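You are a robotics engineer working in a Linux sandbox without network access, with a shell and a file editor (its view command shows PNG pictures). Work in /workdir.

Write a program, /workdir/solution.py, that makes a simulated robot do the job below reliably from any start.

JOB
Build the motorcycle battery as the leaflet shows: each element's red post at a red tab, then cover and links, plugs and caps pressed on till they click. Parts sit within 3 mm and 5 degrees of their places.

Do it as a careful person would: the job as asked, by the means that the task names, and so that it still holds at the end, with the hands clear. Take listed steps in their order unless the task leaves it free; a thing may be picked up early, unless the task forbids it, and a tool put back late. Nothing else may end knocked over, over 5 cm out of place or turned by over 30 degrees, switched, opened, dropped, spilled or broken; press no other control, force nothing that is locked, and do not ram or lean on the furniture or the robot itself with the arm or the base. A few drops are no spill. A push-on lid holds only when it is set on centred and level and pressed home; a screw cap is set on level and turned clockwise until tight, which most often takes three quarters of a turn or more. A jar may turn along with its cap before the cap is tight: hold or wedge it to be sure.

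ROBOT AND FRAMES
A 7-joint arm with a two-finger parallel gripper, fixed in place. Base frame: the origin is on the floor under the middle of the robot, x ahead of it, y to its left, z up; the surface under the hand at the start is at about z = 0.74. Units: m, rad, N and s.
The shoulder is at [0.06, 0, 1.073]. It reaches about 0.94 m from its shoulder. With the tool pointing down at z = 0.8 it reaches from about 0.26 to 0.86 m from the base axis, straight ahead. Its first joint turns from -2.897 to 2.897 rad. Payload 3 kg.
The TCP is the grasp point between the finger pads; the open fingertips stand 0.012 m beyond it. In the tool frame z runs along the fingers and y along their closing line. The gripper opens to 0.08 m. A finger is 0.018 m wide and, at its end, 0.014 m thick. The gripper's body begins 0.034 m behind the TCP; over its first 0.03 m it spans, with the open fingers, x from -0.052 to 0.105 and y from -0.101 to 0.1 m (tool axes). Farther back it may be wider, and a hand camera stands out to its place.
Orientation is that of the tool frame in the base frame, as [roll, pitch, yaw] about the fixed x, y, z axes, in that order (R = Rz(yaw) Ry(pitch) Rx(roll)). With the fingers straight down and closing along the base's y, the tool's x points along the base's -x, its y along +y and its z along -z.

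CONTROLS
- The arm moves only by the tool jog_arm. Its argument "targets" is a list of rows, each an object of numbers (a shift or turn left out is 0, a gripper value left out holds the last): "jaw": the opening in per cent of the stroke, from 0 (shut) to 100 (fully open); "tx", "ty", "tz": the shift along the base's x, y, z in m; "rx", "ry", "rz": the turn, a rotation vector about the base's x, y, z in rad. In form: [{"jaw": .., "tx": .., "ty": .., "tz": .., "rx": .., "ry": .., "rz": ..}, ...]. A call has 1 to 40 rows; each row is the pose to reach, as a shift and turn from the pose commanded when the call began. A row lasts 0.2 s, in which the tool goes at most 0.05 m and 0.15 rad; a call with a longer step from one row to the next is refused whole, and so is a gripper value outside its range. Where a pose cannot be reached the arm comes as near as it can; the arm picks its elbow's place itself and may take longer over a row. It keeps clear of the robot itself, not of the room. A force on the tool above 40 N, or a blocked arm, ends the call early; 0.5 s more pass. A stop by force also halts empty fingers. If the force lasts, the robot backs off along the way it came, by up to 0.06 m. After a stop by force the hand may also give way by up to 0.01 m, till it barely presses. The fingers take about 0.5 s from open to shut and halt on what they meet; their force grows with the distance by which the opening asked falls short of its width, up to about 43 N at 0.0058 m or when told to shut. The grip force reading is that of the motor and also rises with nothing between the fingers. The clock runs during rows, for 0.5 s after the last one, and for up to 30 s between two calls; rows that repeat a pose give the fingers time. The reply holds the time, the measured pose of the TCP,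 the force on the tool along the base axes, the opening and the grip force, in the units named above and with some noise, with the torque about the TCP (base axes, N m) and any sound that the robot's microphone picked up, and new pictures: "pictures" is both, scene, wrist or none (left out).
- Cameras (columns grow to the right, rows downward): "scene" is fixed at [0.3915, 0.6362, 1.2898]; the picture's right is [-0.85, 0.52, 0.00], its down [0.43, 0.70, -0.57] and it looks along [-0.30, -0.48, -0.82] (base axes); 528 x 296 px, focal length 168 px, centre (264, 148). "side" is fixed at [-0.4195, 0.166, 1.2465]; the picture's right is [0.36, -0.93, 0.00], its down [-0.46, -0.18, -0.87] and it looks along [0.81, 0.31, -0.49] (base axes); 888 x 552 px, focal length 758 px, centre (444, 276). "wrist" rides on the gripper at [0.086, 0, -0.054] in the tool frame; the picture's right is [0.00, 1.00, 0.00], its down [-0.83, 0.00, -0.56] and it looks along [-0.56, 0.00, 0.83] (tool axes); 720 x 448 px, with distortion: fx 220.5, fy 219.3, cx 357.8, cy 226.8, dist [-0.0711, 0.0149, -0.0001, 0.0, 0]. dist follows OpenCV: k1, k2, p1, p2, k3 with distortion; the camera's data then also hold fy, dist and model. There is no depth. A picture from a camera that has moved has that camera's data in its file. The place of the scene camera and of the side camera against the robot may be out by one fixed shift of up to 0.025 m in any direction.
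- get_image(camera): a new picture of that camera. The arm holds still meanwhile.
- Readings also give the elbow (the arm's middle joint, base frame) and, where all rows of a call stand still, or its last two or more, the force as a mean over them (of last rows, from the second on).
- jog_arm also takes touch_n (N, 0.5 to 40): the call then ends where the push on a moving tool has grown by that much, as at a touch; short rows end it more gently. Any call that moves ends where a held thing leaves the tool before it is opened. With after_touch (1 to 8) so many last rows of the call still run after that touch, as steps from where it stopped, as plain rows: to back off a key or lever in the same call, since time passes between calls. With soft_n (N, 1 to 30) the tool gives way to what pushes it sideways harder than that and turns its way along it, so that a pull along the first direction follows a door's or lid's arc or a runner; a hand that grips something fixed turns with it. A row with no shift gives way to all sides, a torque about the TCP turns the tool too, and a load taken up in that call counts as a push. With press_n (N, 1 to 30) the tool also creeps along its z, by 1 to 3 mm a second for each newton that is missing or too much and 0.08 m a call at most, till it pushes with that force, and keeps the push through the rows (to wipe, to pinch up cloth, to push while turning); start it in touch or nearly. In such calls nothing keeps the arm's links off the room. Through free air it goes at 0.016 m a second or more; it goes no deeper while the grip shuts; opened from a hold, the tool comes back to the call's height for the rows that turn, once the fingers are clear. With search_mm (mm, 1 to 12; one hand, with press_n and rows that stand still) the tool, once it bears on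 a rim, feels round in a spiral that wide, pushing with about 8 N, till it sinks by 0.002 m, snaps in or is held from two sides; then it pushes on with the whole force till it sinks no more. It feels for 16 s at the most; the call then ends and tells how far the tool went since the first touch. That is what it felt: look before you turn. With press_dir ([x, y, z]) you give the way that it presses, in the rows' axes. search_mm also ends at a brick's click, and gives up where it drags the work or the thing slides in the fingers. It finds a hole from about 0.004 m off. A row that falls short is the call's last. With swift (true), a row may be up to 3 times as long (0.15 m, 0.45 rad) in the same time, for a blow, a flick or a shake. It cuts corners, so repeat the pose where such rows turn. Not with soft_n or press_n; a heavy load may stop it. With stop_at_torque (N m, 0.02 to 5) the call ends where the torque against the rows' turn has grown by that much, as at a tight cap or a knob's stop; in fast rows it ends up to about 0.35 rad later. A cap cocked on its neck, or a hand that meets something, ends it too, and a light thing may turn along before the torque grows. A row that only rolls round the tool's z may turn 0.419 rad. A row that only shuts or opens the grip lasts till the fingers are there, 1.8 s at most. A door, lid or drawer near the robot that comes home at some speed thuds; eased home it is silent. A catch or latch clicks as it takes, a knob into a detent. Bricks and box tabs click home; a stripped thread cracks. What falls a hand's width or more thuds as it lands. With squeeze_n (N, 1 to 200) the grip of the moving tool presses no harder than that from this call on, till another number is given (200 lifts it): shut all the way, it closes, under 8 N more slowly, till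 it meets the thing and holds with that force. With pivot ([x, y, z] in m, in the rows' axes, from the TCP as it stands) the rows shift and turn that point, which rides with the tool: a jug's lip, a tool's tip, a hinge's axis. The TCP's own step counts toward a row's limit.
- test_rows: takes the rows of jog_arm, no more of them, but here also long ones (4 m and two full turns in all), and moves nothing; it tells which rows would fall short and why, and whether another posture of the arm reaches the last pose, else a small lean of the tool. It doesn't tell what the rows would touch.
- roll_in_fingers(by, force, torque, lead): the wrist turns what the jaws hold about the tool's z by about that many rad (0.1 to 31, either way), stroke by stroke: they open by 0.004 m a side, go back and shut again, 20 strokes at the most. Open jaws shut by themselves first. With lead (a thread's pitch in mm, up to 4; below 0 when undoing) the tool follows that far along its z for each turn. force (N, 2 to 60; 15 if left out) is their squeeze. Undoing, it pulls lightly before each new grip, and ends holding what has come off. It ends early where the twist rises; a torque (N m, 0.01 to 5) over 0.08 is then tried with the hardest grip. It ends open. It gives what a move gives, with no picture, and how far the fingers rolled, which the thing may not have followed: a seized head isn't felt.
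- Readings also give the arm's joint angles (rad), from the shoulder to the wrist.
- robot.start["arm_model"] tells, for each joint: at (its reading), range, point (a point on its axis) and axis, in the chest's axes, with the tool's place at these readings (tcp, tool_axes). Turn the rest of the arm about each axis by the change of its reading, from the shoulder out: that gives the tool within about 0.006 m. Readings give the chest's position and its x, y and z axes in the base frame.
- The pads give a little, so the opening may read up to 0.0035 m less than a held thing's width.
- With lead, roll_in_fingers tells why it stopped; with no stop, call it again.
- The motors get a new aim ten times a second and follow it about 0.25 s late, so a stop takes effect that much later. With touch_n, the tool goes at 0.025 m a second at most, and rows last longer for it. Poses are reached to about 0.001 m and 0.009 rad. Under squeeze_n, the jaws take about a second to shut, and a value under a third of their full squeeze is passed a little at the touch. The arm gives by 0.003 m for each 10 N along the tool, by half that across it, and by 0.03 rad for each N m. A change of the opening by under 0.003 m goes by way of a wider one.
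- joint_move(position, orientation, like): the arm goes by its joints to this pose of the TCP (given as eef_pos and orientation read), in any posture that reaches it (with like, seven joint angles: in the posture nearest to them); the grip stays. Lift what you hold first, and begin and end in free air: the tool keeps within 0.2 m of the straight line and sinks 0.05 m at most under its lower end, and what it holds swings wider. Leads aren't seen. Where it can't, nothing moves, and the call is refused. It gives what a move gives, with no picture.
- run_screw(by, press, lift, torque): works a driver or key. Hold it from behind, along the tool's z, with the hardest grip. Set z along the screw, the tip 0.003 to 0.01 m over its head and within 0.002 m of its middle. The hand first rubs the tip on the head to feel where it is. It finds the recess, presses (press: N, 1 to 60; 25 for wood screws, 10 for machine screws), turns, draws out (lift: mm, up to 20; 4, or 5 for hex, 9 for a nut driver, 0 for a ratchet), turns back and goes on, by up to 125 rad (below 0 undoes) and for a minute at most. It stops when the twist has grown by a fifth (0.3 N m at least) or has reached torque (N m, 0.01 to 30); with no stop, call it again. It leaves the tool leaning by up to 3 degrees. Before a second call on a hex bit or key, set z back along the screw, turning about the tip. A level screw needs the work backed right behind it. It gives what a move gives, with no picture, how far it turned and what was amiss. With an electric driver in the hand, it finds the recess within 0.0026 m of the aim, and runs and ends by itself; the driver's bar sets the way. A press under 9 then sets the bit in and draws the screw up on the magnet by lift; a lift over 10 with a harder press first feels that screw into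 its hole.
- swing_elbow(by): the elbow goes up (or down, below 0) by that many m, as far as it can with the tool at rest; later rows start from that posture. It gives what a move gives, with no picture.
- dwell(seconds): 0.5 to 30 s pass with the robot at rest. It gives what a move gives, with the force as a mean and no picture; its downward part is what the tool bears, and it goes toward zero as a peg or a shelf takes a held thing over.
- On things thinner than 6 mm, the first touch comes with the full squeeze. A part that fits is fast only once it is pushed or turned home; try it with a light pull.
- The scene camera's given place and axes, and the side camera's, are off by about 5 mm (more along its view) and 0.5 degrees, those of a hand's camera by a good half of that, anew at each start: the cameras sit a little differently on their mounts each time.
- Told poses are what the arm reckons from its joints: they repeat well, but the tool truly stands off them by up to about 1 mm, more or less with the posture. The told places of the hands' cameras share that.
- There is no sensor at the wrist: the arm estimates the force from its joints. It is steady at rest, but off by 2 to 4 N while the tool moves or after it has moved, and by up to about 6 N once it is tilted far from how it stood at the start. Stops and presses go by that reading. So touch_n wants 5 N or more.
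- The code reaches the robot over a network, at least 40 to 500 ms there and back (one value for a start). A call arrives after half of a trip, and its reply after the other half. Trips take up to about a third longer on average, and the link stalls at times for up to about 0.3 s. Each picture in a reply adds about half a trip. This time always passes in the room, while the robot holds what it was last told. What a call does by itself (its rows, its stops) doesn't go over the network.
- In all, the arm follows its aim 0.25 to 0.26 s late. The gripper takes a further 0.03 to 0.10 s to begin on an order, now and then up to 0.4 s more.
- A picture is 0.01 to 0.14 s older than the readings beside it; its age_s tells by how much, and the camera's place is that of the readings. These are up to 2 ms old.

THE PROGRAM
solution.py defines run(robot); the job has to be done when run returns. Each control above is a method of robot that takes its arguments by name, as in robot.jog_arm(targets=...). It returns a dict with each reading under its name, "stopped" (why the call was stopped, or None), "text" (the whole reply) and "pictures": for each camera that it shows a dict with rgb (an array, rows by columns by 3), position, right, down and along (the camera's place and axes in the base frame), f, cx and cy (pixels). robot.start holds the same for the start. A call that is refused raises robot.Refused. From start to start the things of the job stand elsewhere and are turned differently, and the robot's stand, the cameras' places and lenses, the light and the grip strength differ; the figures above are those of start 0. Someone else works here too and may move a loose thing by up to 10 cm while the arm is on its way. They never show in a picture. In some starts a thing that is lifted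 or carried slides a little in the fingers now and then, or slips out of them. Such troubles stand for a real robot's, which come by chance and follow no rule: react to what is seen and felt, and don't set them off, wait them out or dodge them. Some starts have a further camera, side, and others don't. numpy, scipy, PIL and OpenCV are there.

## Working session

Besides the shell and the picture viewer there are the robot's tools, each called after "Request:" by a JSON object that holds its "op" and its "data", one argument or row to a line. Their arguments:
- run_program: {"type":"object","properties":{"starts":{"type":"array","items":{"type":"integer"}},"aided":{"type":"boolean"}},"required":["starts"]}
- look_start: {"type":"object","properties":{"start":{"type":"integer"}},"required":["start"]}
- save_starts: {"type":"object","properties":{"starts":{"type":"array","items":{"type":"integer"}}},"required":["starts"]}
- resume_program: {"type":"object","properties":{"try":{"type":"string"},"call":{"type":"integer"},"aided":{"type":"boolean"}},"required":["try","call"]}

Start 0 reads:
time: 0.0
eef_pos: [0.1884, 0.4211, 1.0726]
orientation: [3.142, 0.0, 3.142]
wrist_force: [0.0, 0.0, 0.0]
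wrist_torque: [0.0, 0.0, 0.0]
width: 0.0801
grasp_force: 0.1
joint angles: [1.255, -0.323, 0.019, 2.414, 0.007, 1.051, 1.269]
elbow: [0.052, -0.0199, 1.3992]
chest position: [0.0, -0.0, 1.0729]
chest axes: [[1.0, -0.0002, 0.0], [0.0002, 1.0, 0.0], [0.0, 0.0, 1.0]]
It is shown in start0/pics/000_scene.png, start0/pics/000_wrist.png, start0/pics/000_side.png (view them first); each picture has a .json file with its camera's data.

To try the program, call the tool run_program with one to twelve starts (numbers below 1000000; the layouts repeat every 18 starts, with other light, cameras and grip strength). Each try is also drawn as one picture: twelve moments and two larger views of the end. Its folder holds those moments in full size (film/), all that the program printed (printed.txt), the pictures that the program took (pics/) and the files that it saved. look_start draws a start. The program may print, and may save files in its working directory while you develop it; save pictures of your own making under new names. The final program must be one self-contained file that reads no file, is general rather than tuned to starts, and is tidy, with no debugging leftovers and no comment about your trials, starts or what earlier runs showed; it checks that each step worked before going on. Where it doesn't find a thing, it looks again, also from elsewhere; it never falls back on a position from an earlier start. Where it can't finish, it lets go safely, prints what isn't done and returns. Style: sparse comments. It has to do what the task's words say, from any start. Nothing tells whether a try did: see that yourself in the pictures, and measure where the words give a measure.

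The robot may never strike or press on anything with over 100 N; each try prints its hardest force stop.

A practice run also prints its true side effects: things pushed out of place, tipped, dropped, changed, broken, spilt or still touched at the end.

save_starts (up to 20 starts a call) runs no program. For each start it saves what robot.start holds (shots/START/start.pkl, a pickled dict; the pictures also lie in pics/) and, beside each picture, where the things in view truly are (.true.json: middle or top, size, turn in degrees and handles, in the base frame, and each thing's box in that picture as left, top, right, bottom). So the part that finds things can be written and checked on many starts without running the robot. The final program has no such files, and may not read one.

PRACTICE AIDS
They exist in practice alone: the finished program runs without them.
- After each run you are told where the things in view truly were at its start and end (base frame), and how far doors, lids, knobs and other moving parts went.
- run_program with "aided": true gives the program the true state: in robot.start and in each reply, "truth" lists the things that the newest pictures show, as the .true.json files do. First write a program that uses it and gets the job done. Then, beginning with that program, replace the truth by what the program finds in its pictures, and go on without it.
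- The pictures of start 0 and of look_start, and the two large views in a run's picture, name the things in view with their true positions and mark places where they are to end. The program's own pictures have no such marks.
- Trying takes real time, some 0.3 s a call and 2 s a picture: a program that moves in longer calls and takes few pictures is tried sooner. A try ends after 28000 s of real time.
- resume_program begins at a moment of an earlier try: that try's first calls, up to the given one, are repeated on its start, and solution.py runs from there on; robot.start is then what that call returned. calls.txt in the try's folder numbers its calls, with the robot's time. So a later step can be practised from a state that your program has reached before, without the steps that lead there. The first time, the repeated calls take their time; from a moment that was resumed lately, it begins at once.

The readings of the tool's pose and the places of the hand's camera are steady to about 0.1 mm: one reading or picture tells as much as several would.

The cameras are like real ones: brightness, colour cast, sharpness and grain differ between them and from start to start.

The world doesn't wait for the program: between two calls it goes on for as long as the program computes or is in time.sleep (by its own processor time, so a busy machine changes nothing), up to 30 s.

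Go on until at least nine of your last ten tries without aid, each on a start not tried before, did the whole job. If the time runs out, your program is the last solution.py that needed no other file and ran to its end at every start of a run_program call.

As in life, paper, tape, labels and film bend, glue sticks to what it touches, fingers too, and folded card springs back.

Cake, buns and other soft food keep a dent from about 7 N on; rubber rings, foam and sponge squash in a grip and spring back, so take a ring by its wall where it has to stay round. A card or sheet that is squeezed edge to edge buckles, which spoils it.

```bash
cd /workdir; ls -laR . | head -50; cat start0/pics/*.json; nproc; free -g; python3 -V; python3 -c "import cv2, scipy, numpy; print(cv2.__version__, scipy.__version__, numpy.__version__)"; pip list 2>/dev/null
```

```text
.:
total 16
drwxr-xr-x  4 agent agent 4096 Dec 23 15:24 .
drwxr-xr-x 22 root  root  4096 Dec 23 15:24 ..
drwxr-xr-x  2 agent agent 4096 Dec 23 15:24 pics
drwxr-xr-x  3 agent agent 4096 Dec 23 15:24 start0

./pics:
total 8
drwxr-xr-x 2 agent agent 4096 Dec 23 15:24 .
drwxr-xr-x 4 agent agent 4096 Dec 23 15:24 ..

./start0:
total 12
drwxr-xr-x 3 agent agent 4096 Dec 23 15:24 .
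drwxr-xr-x 4 agent agent 4096 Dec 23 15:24 ..
drwxr-xr-x 2 agent agent 4096 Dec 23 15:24 pics

./start0/pics:
total 1584
drwxr-xr-x 2 agent agent   4096 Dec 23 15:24 .
drwxr-xr-x 3 agent agent   4096 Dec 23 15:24 ..
-rw-r--r-- 1 agent agent    196 Jan  1  1970 000_scene.json
-rw-r--r-- 1 agent agent 282674 Jan  1  1970 000_scene.png
-rw-r--r-- 1 agent agent    198 Jan  1  1970 000_side.json
-rw-r--r-- 1 agent agent 761497 Jan  1  1970 000_side.png
-rw-r--r-- 1 agent agent    271 Jan  1  1970 000_wrist.json
-rw-r--r-- 1 agent agent 551059 Jan  1  1970 000_wrist.png
{"position": [0.3915, 0.6362, 1.2898], "right": [-0.8527, 0.5225, 0.0], "down": [0.4305, 0.7026, -0.5666], "along": [-0.296, -0.4831, -0.824], "f": 168.4, "cx": 264.0, "cy": 148.0, "age_s": 0.105}{"position": [-0.4195, 0.166, 1.2465], "right": [0.3581, -0.9337, 0.0], "down": [-0.4566, -0.1751, -0.8722], "along": [0.8144, 0.3124, -0.4891], "f": 758.3, "cx": 444.0, "cy": 276.0, "age_s": 0.065}{"position": [0.1014, 0.4201, 1.1271], "right": [0.0004, 1.0, 0.0006], "down": [0.8262, -0.0007, 0.5634], "along": [0.5634, 0.0003, -0.8262], "f": 220.5, "cx": 357.8, "cy": 226.8, "fy": 219.3, "dist": [-0.0711, 0.0149, -0.0001, 0.0, 0], "model": "radial", "age_s": 0.046}2
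               total        used        free      shared  buff/cache   available
Mem:               3           0           3           0           0           3
Swap:              0           0           0
Python 3.13.15
4.12.0 1.16.1 2.3.5
```

View /workdir/start0/pics/000_scene.png

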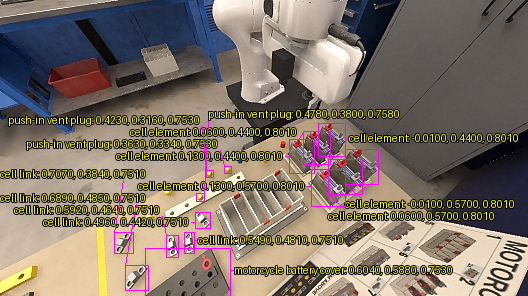

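View /workdir/start0/pics/000_wrist.png

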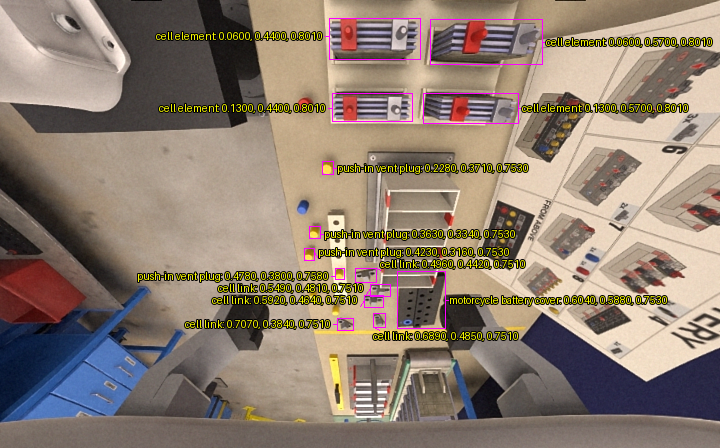

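View /workdir/start0/pics/000_side.png

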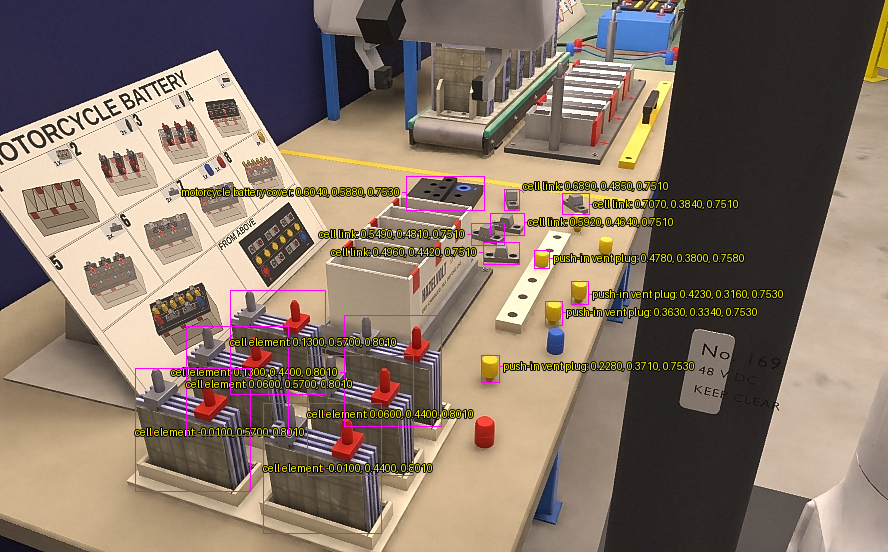

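Request:
{"op": "save_starts", "data": {
  "starts": [0,1,2,3,4,5,6,7,8,9,10,11,12,13,14,15,16,17]
}}

```text
shots/0: start.pkl, pics/000_scene.true.json, pics/000_wrist.true.json, pics/000_side.true.json
shots/1: start.pkl, pics/000_scene.true.json, pics/000_wrist.true.json, pics/000_side.true.json
shots/2: start.pkl, pics/000_scene.true.json, pics/000_wrist.true.json, pics/000_side.true.json
shots/3: start.pkl, pics/000_scene.true.json, pics/000_wrist.true.json, pics/000_side.true.json
shots/4: start.pkl, pics/000_scene.true.json, pics/000_wrist.true.json, pics/000_side.true.json
shots/5: start.pkl, pics/000_scene.true.json, pics/000_wrist.true.json, pics/000_side.true.json
shots/6: start.pkl, pics/000_scene.true.json, pics/000_wrist.true.json, pics/000_side.true.json
shots/7: start.pkl, pics/000_scene.true.json, pics/000_wrist.true.json, pics/000_side.true.json
shots/8: start.pkl, pics/000_scene.true.json, pics/000_wrist.true.json, pics/000_side.true.json
shots/9: start.pkl, pics/000_scene.true.json, pics/000_wrist.true.json, pics/000_side.true.json
shots/10: start.pkl, pics/000_scene.true.json, pics/000_wrist.true.json, pics/000_side.true.json
shots/11: start.pkl, pics/000_scene.true.json, pics/000_wrist.true.json, pics/000_side.true.json
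shots/12: start.pkl, pics/000_scene.true.json, pics/000_wrist.true.json, pics/000_side.true.json
shots/13: start.pkl, pics/000_scene.true.json, pics/000_wrist.true.json, pics/000_side.true.json
shots/14: start.pkl, pics/000_scene.true.json, pics/000_wrist.true.json, pics/000_side.true.json
shots/15: start.pkl, pics/000_scene.true.json, pics/000_wrist.true.json, pics/000_side.true.json
shots/16: start.pkl, pics/000_scene.true.json, pics/000_wrist.true.json, pics/000_side.true.json
shots/17: start.pkl, pics/000_scene.true.json, pics/000_wrist.true.json, pics/000_side.true.json
```

Request:
{"op": "look_start", "data": {
  "start": 1
}}

```text
time: 0.0
eef_pos: [0.3649, 0.3196, 1.0719]
orientation: [3.14, 0.0, -3.14]
wrist_force: [0.0, 0.0, 0.0]
wrist_torque: [0.0, 0.0, 0.0]
width: 0.08
grasp_force: 0.0
joint angles: [0.778, -0.318, 0.028, 2.41, 0.01, 1.047, 0.799]
elbow: [0.044, -0.013, 1.3991]
chest position: [0.0, -0.0001, 1.0728]
chest axes: [[1.0, 0.0, 0.0], [0.0, 1.0, 0.0], [0.0, 0.0, 1.0]]
pictures: runs/002_start1/pics/000_scene.png, runs/002_start1/pics/000_wrist.png, runs/002_start1/pics/000_side.png
```

```bash
cd /workdir; ls -R shots/0; python3 -c "
import json
for c in ['scene','wrist','side']:
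    d=json.load(open(f'shots/0/pics/000_{c}.true.json'))
    print(c, type(d))
    if c=='side':
        for t in (d if isinstance(d,list) else d.items()): print(t)
import pickle
s=pickle.load(open('shots/0/start.pkl','rb'))
for k,v in s.items():
    if k!='pictures': print(k, v)
for k,v in s['pictures'].items(): print(k,{a:(b if a!='rgb' else b.shape) for a,b in v.items()})
"
```

```text
shots/0:
pics
start.pkl

shots/0/pics:
000_scene.json
000_scene.png
000_scene.true.json
000_side.json
000_side.png
000_side.true.json
000_wrist.json
000_wrist.png
000_wrist.true.json
scene <class 'dict'>
wrist <class 'dict'>
side <class 'dict'>
('time_s', 0.0)
('things', [{'name': 'cell element', 'centre': [-0.01, 0.44, 0.801], 'size': [0.028, 0.093, 0.113], 'yaw': 0.0, 'tilt': 0, 'foot_top_z': [0.745, 0.858], 'box': [263, 403, 381, 533]}, {'name': 'cell element', 'centre': [0.06, 0.44, 0.801], 'size': [0.028, 0.093, 0.113], 'yaw': 0.0, 'tilt': 0, 'foot_top_z': [0.745, 0.858], 'box': [307, 355, 413, 475]}, {'name': 'cell element', 'centre': [0.13, 0.44, 0.801], 'size': [0.028, 0.093, 0.113], 'yaw': 0.0, 'tilt': 0, 'foot_top_z': [0.745, 0.858], 'box': [344, 315, 441, 426]}, {'name': 'cell element', 'centre': [-0.01, 0.57, 0.801], 'size': [0.028, 0.093, 0.113], 'yaw': 0.0, 'tilt': 0, 'foot_top_z': [0.745, 0.858], 'box': [135, 368, 250, 491]}, {'name': 'cell element', 'centre': [0.06, 0.57, 0.801], 'size': [0.028, 0.093, 0.113], 'yaw': 0.0, 'tilt': 0, 'foot_top_z': [0.745, 0.858], 'box': [186, 326, 288, 435]}, {'name': 'cell element', 'centre': [0.13, 0.57, 0.801], 'size': [0.028, 0.093, 0.113], 'yaw': 0.0, 'tilt': 0, 'foot_top_z': [0.745, 0.858], 'box': [230, 290, 325, 394]}, {'name': 'motorcycle battery cover', 'centre': [0.604, 0.588, 0.753], 'size': [0.209, 0.109, 0.026], 'yaw': 4.0,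 'tilt': 0, 'foot_top_z': [0.74, 0.766], 'box': [406, 176, 484, 210]}, {'name': 'cell link', 'centre': [0.496, 0.442, 0.751], 'size': [0.05, 0.017, 0.023], 'yaw': 105.0, 'tilt': 0, 'foot_top_z': [0.74, 0.763], 'box': [483, 242, 519, 264]}, {'name': 'cell link', 'centre': [0.549, 0.481, 0.751], 'size': [0.05, 0.017, 0.023], 'yaw': 80.0, 'tilt': 0, 'foot_top_z': [0.74, 0.763], 'box': [471, 223, 504, 245]}, {'name': 'cell link', 'centre': [0.592, 0.464, 0.751], 'size': [0.05, 0.017, 0.023], 'yaw': -92.0, 'tilt': 0, 'foot_top_z': [0.74, 0.763], 'box': [490, 213, 524, 235]}, {'name': 'cell link', 'centre': [0.689, 0.485, 0.751], 'size': [0.05, 0.017, 0.023], 'yaw': -155.0, 'tilt': 0, 'foot_top_z': [0.74, 0.763], 'box': [504, 189, 519, 210]}, {'name': 'cell link', 'centre': [0.707, 0.384, 0.751], 'size': [0.05, 0.017, 0.023], 'yaw': -133.0, 'tilt': 0, 'foot_top_z': [0.74, 0.763], 'box': [562, 193, 589, 214]}, {'name': 'push-in vent plug', 'centre': [0.228, 0.371, 0.753], 'size': [0.019, 0.019, 0.027], 'yaw': -81.0, 'tilt': 0, 'foot_top_z': [0.74, 0.767], 'box': [481, 355, 499, 382]}, {'name': 'push-in vent plug', 'centre': [0.363, 0.334, 0.753], 'size': [0.019, 0.019, 0.027], 'yaw': -79.0, 'tilt': 0, 'foot_top_z': [0.74, 0.767], 'box': [545, 301, 562, 325]}, {'name': 'push-in vent plug', 'centre': [0.423, 0.316, 0.753], 'size': [0.019, 0.019, 0.027], 'yaw': 56.0, 'tilt': 0, 'foot_top_z': [0.74, 0.767], 'box': [571, 281, 588, 304]}, {'name': 'push-in vent plug', 'centre': [0.478, 0.38, 0.758], 'size': [0.019, 0.019, 0.027], 'yaw': 0.0, 'tilt': 0, 'foot_top_z': [0.745, 0.772], 'box': [534, 250, 549, 268]}])
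stopped None
text time: 0.0
eef_pos: [0.1884, 0.4211, 1.0726]
orientation: [3.142, 0.0, 3.142]
wrist_force: [0.0, 0.0, 0.0]
wrist_torque: [0.0, 0.0, 0.0]
width: 0.0801
grasp_force: 0.1
joint angles: [1.255, -0.323, 0.019, 2.414, 0.007, 1.051, 1.269]
elbow: [0.052, -0.0199, 1.3992]
chest position: [0.0, -0.0, 1.0729]
chest axes: [[1.0, -0.0002, 0.0], [0.0002, 1.0, 0.0], [0.0, 0.0, 1.0]]
time 0.0
eef_pos [0.1884, 0.4211, 1.0726]
orientation [3.142, 0.0, 3.142]
wrist_force [0.0, 0.0, 0.0]
wrist_torque [0.0, 0.0, 0.0]
width 0.0801
grasp_force 0.1
joint angles [1.255, -0.323, 0.019, 2.414, 0.007, 1.051, 1.269]
elbow [0.052, -0.0199, 1.3992]
chest position [0.0, -0.0, 1.0729]
chest axes [[1.0, -0.0002, 0.0], [0.0002, 1.0, 0.0], [0.0, 0.0, 1.0]]
arm_model {'at': [1.25489, -0.32271, 0.01885, 2.41379, 0.00698, 1.05051, 1.26938], 'range': [[-2.86234, 2.86234], [-1.72788, 1.72788], [-2.86234, 2.86234], [0.10472, 3.03687], [-2.86234, 2.86234], [-0.57596, 3.12414], [-3.64774, 2.07694]], 'point': [[0.06, 0.0, 0.0], [0.06, 0.0, 0.0], [0.0289, -0.0952, 0.2997], [0.0517, -0.0204, 0.3258], [0.1622, 0.3371, 0.2065], [0.1622, 0.3371, 0.2065], [0.1884, 0.4211, 0.0995]], 'axis': [[0.0, 0.0, 1.0], [-0.9505, 0.3106, 0.0], [-0.0985, -0.3014, 0.9484], [-0.9559, 0.2936, -0.006], [0.2576, 0.8285, -0.4972], [-0.9549, 0.2969, 0.0001], [-0.0001, -0.0001, -1.0]], 'slides': [False, False, False, False, False, False, False], 'tcp': [0.1883, 0.4211, -0.0005], 'tool_axes': [[-1.0, 0.0, 0.0001], [0.0, 1.0, -0.0001], [-0.0001, -0.0001, -1.0]]}
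scene {'position': array([0.3915, 0.6362, 1.2898]), 'right': array([-0.8527,  0.5225,  0.    ]), 'down': array([ 0.4305,  0.7026, -0.5666]), 'along': array([-0.296 , -0.4831, -0.824 ]), 'f': 168.4, 'cx': 264.0, 'cy': 148.0, 'age_s': 0.105, 'rgb': (296, 528, 3)}
wrist {'position': array([0.1014, 0.4201, 1.1271]), 'right': array([4.e-04, 1.e+00, 6.e-04]), 'down': array([ 8.262e-01, -7.000e-04,  5.634e-01]), 'along': array([ 5.634e-01,  3.000e-04, -8.262e-01]), 'f': 220.5, 'cx': 357.8, 'cy': 226.8, 'fy': 219.3, 'dist': array([-0.0711,  0.0149, -0.0001,  0.    ,  0.    ]), 'model': 'radial', 'age_s': 0.046, 'rgb': (448, 720, 3)}
side {'position': array([-0.4195,  0.166 ,  1.2465]), 'right': array([ 0.3581, -0.9337,  0.    ]), 'down': array([-0.4566, -0.1751, -0.8722]), 'along': array([ 0.8144,  0.3124, -0.4891]), 'f': 758.3, 'cx': 444.0, 'cy': 276.0, 'age_s': 0.065, 'rgb': (552, 888, 3)}
```

View /workdir/runs/002_start1/pics/000_side.png

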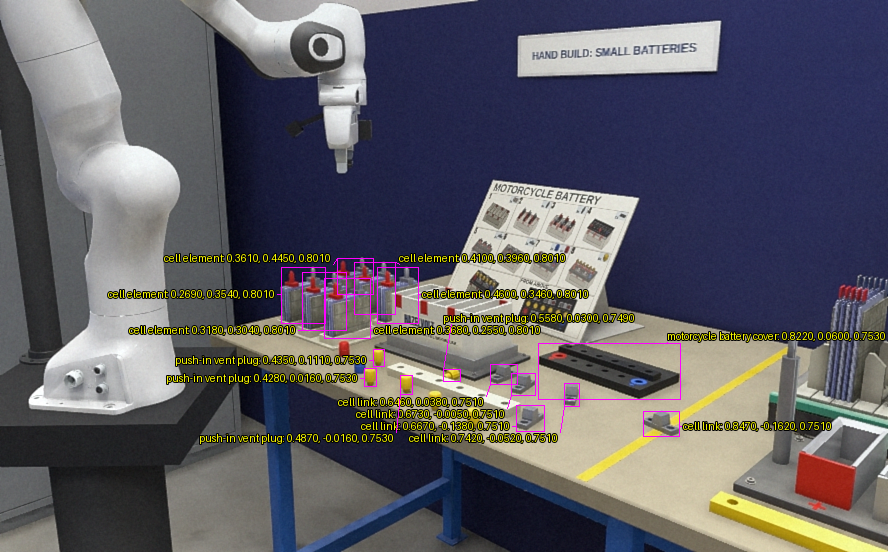

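View /workdir/shots/0/pics/000_side.png

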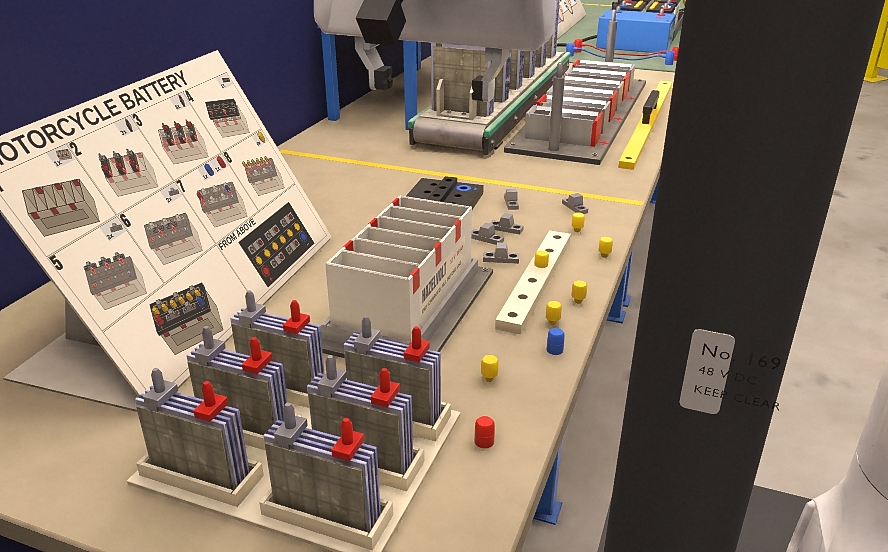

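```bash
cd /workdir; cat > tools_list.py <<'E'
import json,pickle,sys
for s in range(18):
    seen={}
    st=pickle.load(open(f'shots/{s}/start.pkl','rb'))
    print('==',s,st['eef_pos'],list(st['pictures']))
    for c in ['scene','wrist','side']:
        try: d=json.load(open(f'shots/{s}/pics/000_{c}.true.json'))
        except: continue
        for t in d['things']:
            seen[(t['name'],tuple(t['centre']))]=t
    for k in sorted(seen):
        t=seen[k]; print('  ',t['name'],t['centre'],t['size'],t['yaw'],t['tilt'],t['foot_top_z'],{a:b for a,b in t.items() if a not in('name','centre','size','yaw','tilt','foot_top_z','box')})
E
python3 tools_list.py > all_truth.txt; head -70 all_truth.txt; grep == all_truth.txt; awk '{print}' all_truth.txt | grep -v '==' | grep -v ' 0 \[' 
```

```text
== 0 [0.1884, 0.4211, 1.0726] ['scene', 'wrist', 'side']
   cell element [-0.01, 0.44, 0.801] [0.028, 0.093, 0.113] 0.0 0 [0.745, 0.858] {}
   cell element [-0.01, 0.57, 0.801] [0.028, 0.093, 0.113] 0.0 0 [0.745, 0.858] {}
   cell element [0.06, 0.44, 0.801] [0.028, 0.093, 0.113] 0.0 0 [0.745, 0.858] {}
   cell element [0.06, 0.57, 0.801] [0.028, 0.093, 0.113] 0.0 0 [0.745, 0.858] {}
   cell element [0.13, 0.44, 0.801] [0.028, 0.093, 0.113] 0.0 0 [0.745, 0.858] {}
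   cell element [0.13, 0.57, 0.801] [0.028, 0.093, 0.113] 0.0 0 [0.745, 0.858] {}
   cell link [0.496, 0.442, 0.751] [0.05, 0.017, 0.023] 105.0 0 [0.74, 0.763] {}
   cell link [0.549, 0.481, 0.751] [0.05, 0.017, 0.023] 80.0 0 [0.74, 0.763] {}
   cell link [0.592, 0.464, 0.751] [0.05, 0.017, 0.023] -92.0 0 [0.74, 0.763] {}
   cell link [0.689, 0.485, 0.751] [0.05, 0.017, 0.023] -155.0 0 [0.74, 0.763] {}
   cell link [0.707, 0.384, 0.751] [0.05, 0.017, 0.023] -133.0 0 [0.74, 0.763] {}
   motorcycle battery cover [0.604, 0.588, 0.753] [0.209, 0.109, 0.026] 4.0 0 [0.74, 0.766] {}
   push-in vent plug [0.228, 0.371, 0.753] [0.019, 0.019, 0.027] -81.0 0 [0.74, 0.767] {}
   push-in vent plug [0.363, 0.334, 0.753] [0.019, 0.019, 0.027] -79.0 0 [0.74, 0.767] {}
   push-in vent plug [0.423, 0.316, 0.753] [0.019, 0.019, 0.027] 56.0 0 [0.74, 0.767] {}
   push-in vent plug [0.478, 0.38, 0.758] [0.019, 0.019, 0.027] 0.0 0 [0.745, 0.772] {}
== 1 [0.3649, 0.3196, 1.0719] ['scene', 'wrist', 'side']
   cell element [0.269, 0.354, 0.801] [0.028, 0.093, 0.113] -45.0 0 [0.745, 0.858] {}
   cell element [0.318, 0.304, 0.801] [0.028, 0.093, 0.113] -45.0 0 [0.745, 0.858] {}
   cell element [0.361, 0.445, 0.801] [0.028, 0.093, 0.113] -45.0 0 [0.745, 0.858] {}
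   cell element [0.368, 0.255, 0.801] [0.028, 0.093, 0.113] -45.0 0 [0.745, 0.858] {}
   cell element [0.41, 0.396, 0.801] [0.028, 0.093, 0.113] -45.0 0 [0.745, 0.858] {}
   cell element [0.46, 0.346, 0.801] [0.028, 0.093, 0.113] -45.0 0 [0.745, 0.858] {}
   cell link [0.646, 0.038, 0.751] [0.05, 0.017, 0.023] 44.0 0 [0.74, 0.763] {}
   cell link [0.667, -0.138, 0.751] [0.05, 0.017, 0.023] 53.0 0 [0.74, 0.763] {}
   cell link [0.673, -0.005, 0.751] [0.05, 0.017, 0.023] 55.0 0 [0.74, 0.763] {}
   cell link [0.742, -0.052, 0.751] [0.05, 0.017, 0.023] -107.0 0 [0.74, 0.763] {}
   cell link [0.847, -0.162, 0.751] [0.05, 0.017, 0.023] 124.0 0 [0.74, 0.763] {}
   motorcycle battery cover [0.822, 0.06, 0.753] [0.209, 0.109, 0.026] -51.0 0 [0.74, 0.766] {}
   push-in vent plug [0.428, 0.016, 0.753] [0.019, 0.019, 0.027] -158.0 0 [0.74, 0.767] {}
   push-in vent plug [0.435, 0.111, 0.753] [0.019, 0.019, 0.027] -80.0 0 [0.74, 0.767] {}
   push-in vent plug [0.487, -0.016, 0.753] [0.019, 0.019, 0.027] -118.0 0 [0.74, 0.767] {}
   push-in vent plug [0.558, 0.03, 0.749] [0.019, 0.019, 0.027] -45.0 90 [0.738, 0.76] {}
== 2 [0.5428, 0.0428, 1.1015] ['scene', 'wrist', 'side']
   cell element [0.269, 0.354, 0.801] [0.028, 0.093, 0.113] -45.0 0 [0.745, 0.858] {}
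   cell element [0.318, 0.304, 0.801] [0.028, 0.093, 0.113] -45.0 0 [0.745, 0.858] {}
   cell element [0.361, 0.446, 0.801] [0.028, 0.093, 0.113] -45.0 0 [0.745, 0.858] {}
   cell element [0.368, 0.255, 0.801] [0.028, 0.093, 0.113] -45.0 0 [0.745, 0.858] {}
   cell element [0.41, 0.396, 0.801] [0.028, 0.093, 0.113] -45.0 0 [0.745, 0.858] {}
   cell element [0.46, 0.347, 0.801] [0.028, 0.093, 0.113] -45.0 0 [0.745, 0.858] {}
   cell link [0.65, 0.01, 0.751] [0.05, 0.017, 0.023] -154.0 0 [0.74, 0.763] {}
   cell link [0.704, -0.005, 0.751] [0.05, 0.017, 0.023] 45.0 0 [0.74, 0.763] {}
   cell link [0.721, -0.058, 0.751] [0.05, 0.017, 0.023] -106.0 0 [0.74, 0.763] {}
   cell link [0.741, -0.113, 0.751] [0.05, 0.017, 0.023] 45.0 0 [0.74, 0.763] {}
   cell link [0.753, -0.179, 0.751] [0.05, 0.017, 0.023] 94.0 0 [0.74, 0.763] {}
   motorcycle battery cover [0.849, 0.041, 0.753] [0.209, 0.109, 0.026] -66.0 0 [0.74, 0.766] {}
   push-in vent plug [0.399, 0.053, 0.753] [0.019, 0.019, 0.027] 166.0 0 [0.74, 0.767] {}
   push-in vent plug [0.458, 0.016, 0.753] [0.019, 0.019, 0.027] 55.0 0 [0.74, 0.767] {}
   push-in vent plug [0.485, -0.024, 0.753] [0.019, 0.019, 0.027] -63.0 0 [0.74, 0.767] {}
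   push-in vent plug [0.574, 0.012, 0.749] [0.019, 0.019, 0.027] 135.0 90 [0.736, 0.762] {}
== 3 [0.0264, 0.5561, 1.101] ['scene', 'wrist', 'side']
   cell element [-0.01, 0.49, 0.801] [0.028, 0.093, 0.113] 0.0 0 [0.745, 0.858] {}
   cell element [-0.01, 0.62, 0.801] [0.028, 0.093, 0.113] 0.0 0 [0.745, 0.858] {}
   cell element [0.06, 0.49, 0.801] [0.028, 0.093, 0.113] 0.0 0 [0.745, 0.858] {}
   cell element [0.06, 0.62, 0.801] [0.028, 0.093, 0.113] 0.0 0 [0.745, 0.858] {}
   cell element [0.13, 0.49, 0.801] [0.028, 0.093, 0.113] 0.0 0 [0.745, 0.858] {}
   cell element [0.13, 0.62, 0.801] [0.028, 0.093, 0.113] 0.0 0 [0.745, 0.858] {}
   cell link [0.499, 0.518, 0.751] [0.05, 0.017, 0.023] -167.0 0 [0.74, 0.763] {}
   cell link [0.569, 0.53, 0.751] [0.05, 0.017, 0.023] 80.0 0 [0.74, 0.763] {}
   cell link [0.63, 0.506, 0.751] [0.05, 0.017, 0.023] -94.0 0 [0.74, 0.763] {}
   cell link [0.702, 0.408, 0.751] [0.05, 0.017, 0.023] -101.0 0 [0.74, 0.763] {}
   cell link [0.703, 0.509, 0.751] [0.05, 0.017, 0.023] -108.0 0 [0.74, 0.763] {}
   motorcycle battery cover [0.579, 0.663, 0.753] [0.209, 0.109, 0.026] 2.0 0 [0.74, 0.766] {}
   push-in vent plug [0.303, 0.363, 0.753] [0.019, 0.019, 0.027] 163.0 0 [0.74, 0.767] {}
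   push-in vent plug [0.351, 0.374, 0.753] [0.019, 0.019, 0.027] -93.0 0 [0.74, 0.767] {}
   push-in vent plug [0.429, 0.377, 0.753] [0.019, 0.019, 0.027] -101.0 0 [0.74, 0.767] {}
   push-in vent plug [0.478, 0.43, 0.758] [0.019, 0.019, 0.027] 0.0 0 [0.745, 0.772] {}
== 4 [0.1948, 0.4256, 1.071] ['scene', 'wrist', 'side']
   cell element [0.375, 0.46, 0.801] [0.028, 0.093, 0.113] -45.0 0 [0.745, 0.858] {}
== 0 [0.1884, 0.4211, 1.0726] ['scene', 'wrist', 'side']
== 1 [0.3649, 0.3196, 1.0719] ['scene', 'wrist', 'side']
== 2 [0.5428, 0.0428, 1.1015] ['scene', 'wrist', 'side']
== 3 [0.0264, 0.5561, 1.101] ['scene', 'wrist', 'side']
== 4 [0.1948, 0.4256, 1.071] ['scene', 'wrist', 'side']
== 5 [0.0857, 0.3918, 1.1193] ['scene', 'wrist', 'side']
== 6 [0.4358, 0.2136, 1.0455] ['scene', 'wrist', 'side']
== 7 [0.5163, -0.1452, 1.0706] ['scene', 'wrist', 'side']
== 8 [0.3572, 0.3284, 1.0958] ['scene', 'wrist', 'side']
== 9 [0.1519, 0.5351, 1.0844] ['scene', 'wrist', 'side']
== 10 [0.3944, 0.1135, 1.0849] ['scene', 'wrist', 'side']
== 11 [0.1869, 0.4546, 1.0414] ['scene', 'wrist', 'side']
== 12 [0.2042, 0.3925, 1.0359] ['scene', 'wrist', 'side']
== 13 [0.5483, -0.0109, 1.0559] ['scene', 'wrist', 'side']
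== 14 [0.0314, 0.555, 1.0724] ['scene', 'wrist', 'side']
== 15 [0.2077, 0.3757, 1.1107] ['scene', 'wrist', 'side']
== 16 [0.3385, 0.3479, 1.1135] ['scene', 'wrist', 'side']
== 17 [0.4824, 0.2346, 1.0413] ['scene', 'wrist', 'side']
   push-in vent plug [0.558, 0.03, 0.749] [0.019, 0.019, 0.027] -45.0 90 [0.738, 0.76] {}
   push-in vent plug [0.574, 0.012, 0.749] [0.019, 0.019, 0.027] 135.0 90 [0.736, 0.762] {}
   push-in vent plug [0.432, 0.368, 0.753] [0.019, 0.019, 0.027] -135.0 180 [0.74, 0.767] {}
   push-in vent plug [0.571, -0.017, 0.749] [0.019, 0.019, 0.027] -47.0 90 [0.738, 0.76] {}
   push-in vent plug [0.393, 0.329, 0.749] [0.019, 0.019, 0.027] 164.0 90 [0.738, 0.76] {}
```

```bash
cd /workdir; python3 -c "
import cv2,numpy as np
for g in range(3):
    ims=[cv2.imread(f'shots/{s}/pics/000_wrist.png') for s in range(6*g,6*g+6)]
    cv2.imwrite(f'pics/w{g}.png',np.vstack([np.hstack(ims[i:i+2]) for i in (0,2,4)]))
    ims=[cv2.imread(f'shots/{s}/pics/000_side.png') for s in range(6*g,6*g+6)]
    print([i.shape for i in ims])
    ims=[cv2.resize(i,(888,552)) for i in ims]
    cv2.imwrite(f'pics/s{g}.png',np.vstack([np.hstack(ims[i:i+2]) for i in (0,2,4)]))
"
```

```text
[(552, 888, 3), (552, 888, 3), (552, 888, 3), (552, 888, 3), (552, 888, 3), (552, 888, 3)]
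[(552, 888, 3), (552, 888, 3), (552, 888, 3), (552, 888, 3), (552, 888, 3), (552, 888, 3)]
[(552, 888, 3), (552, 888, 3), (552, 888, 3), (552, 888, 3), (552, 888, 3), (552, 888, 3)]
```

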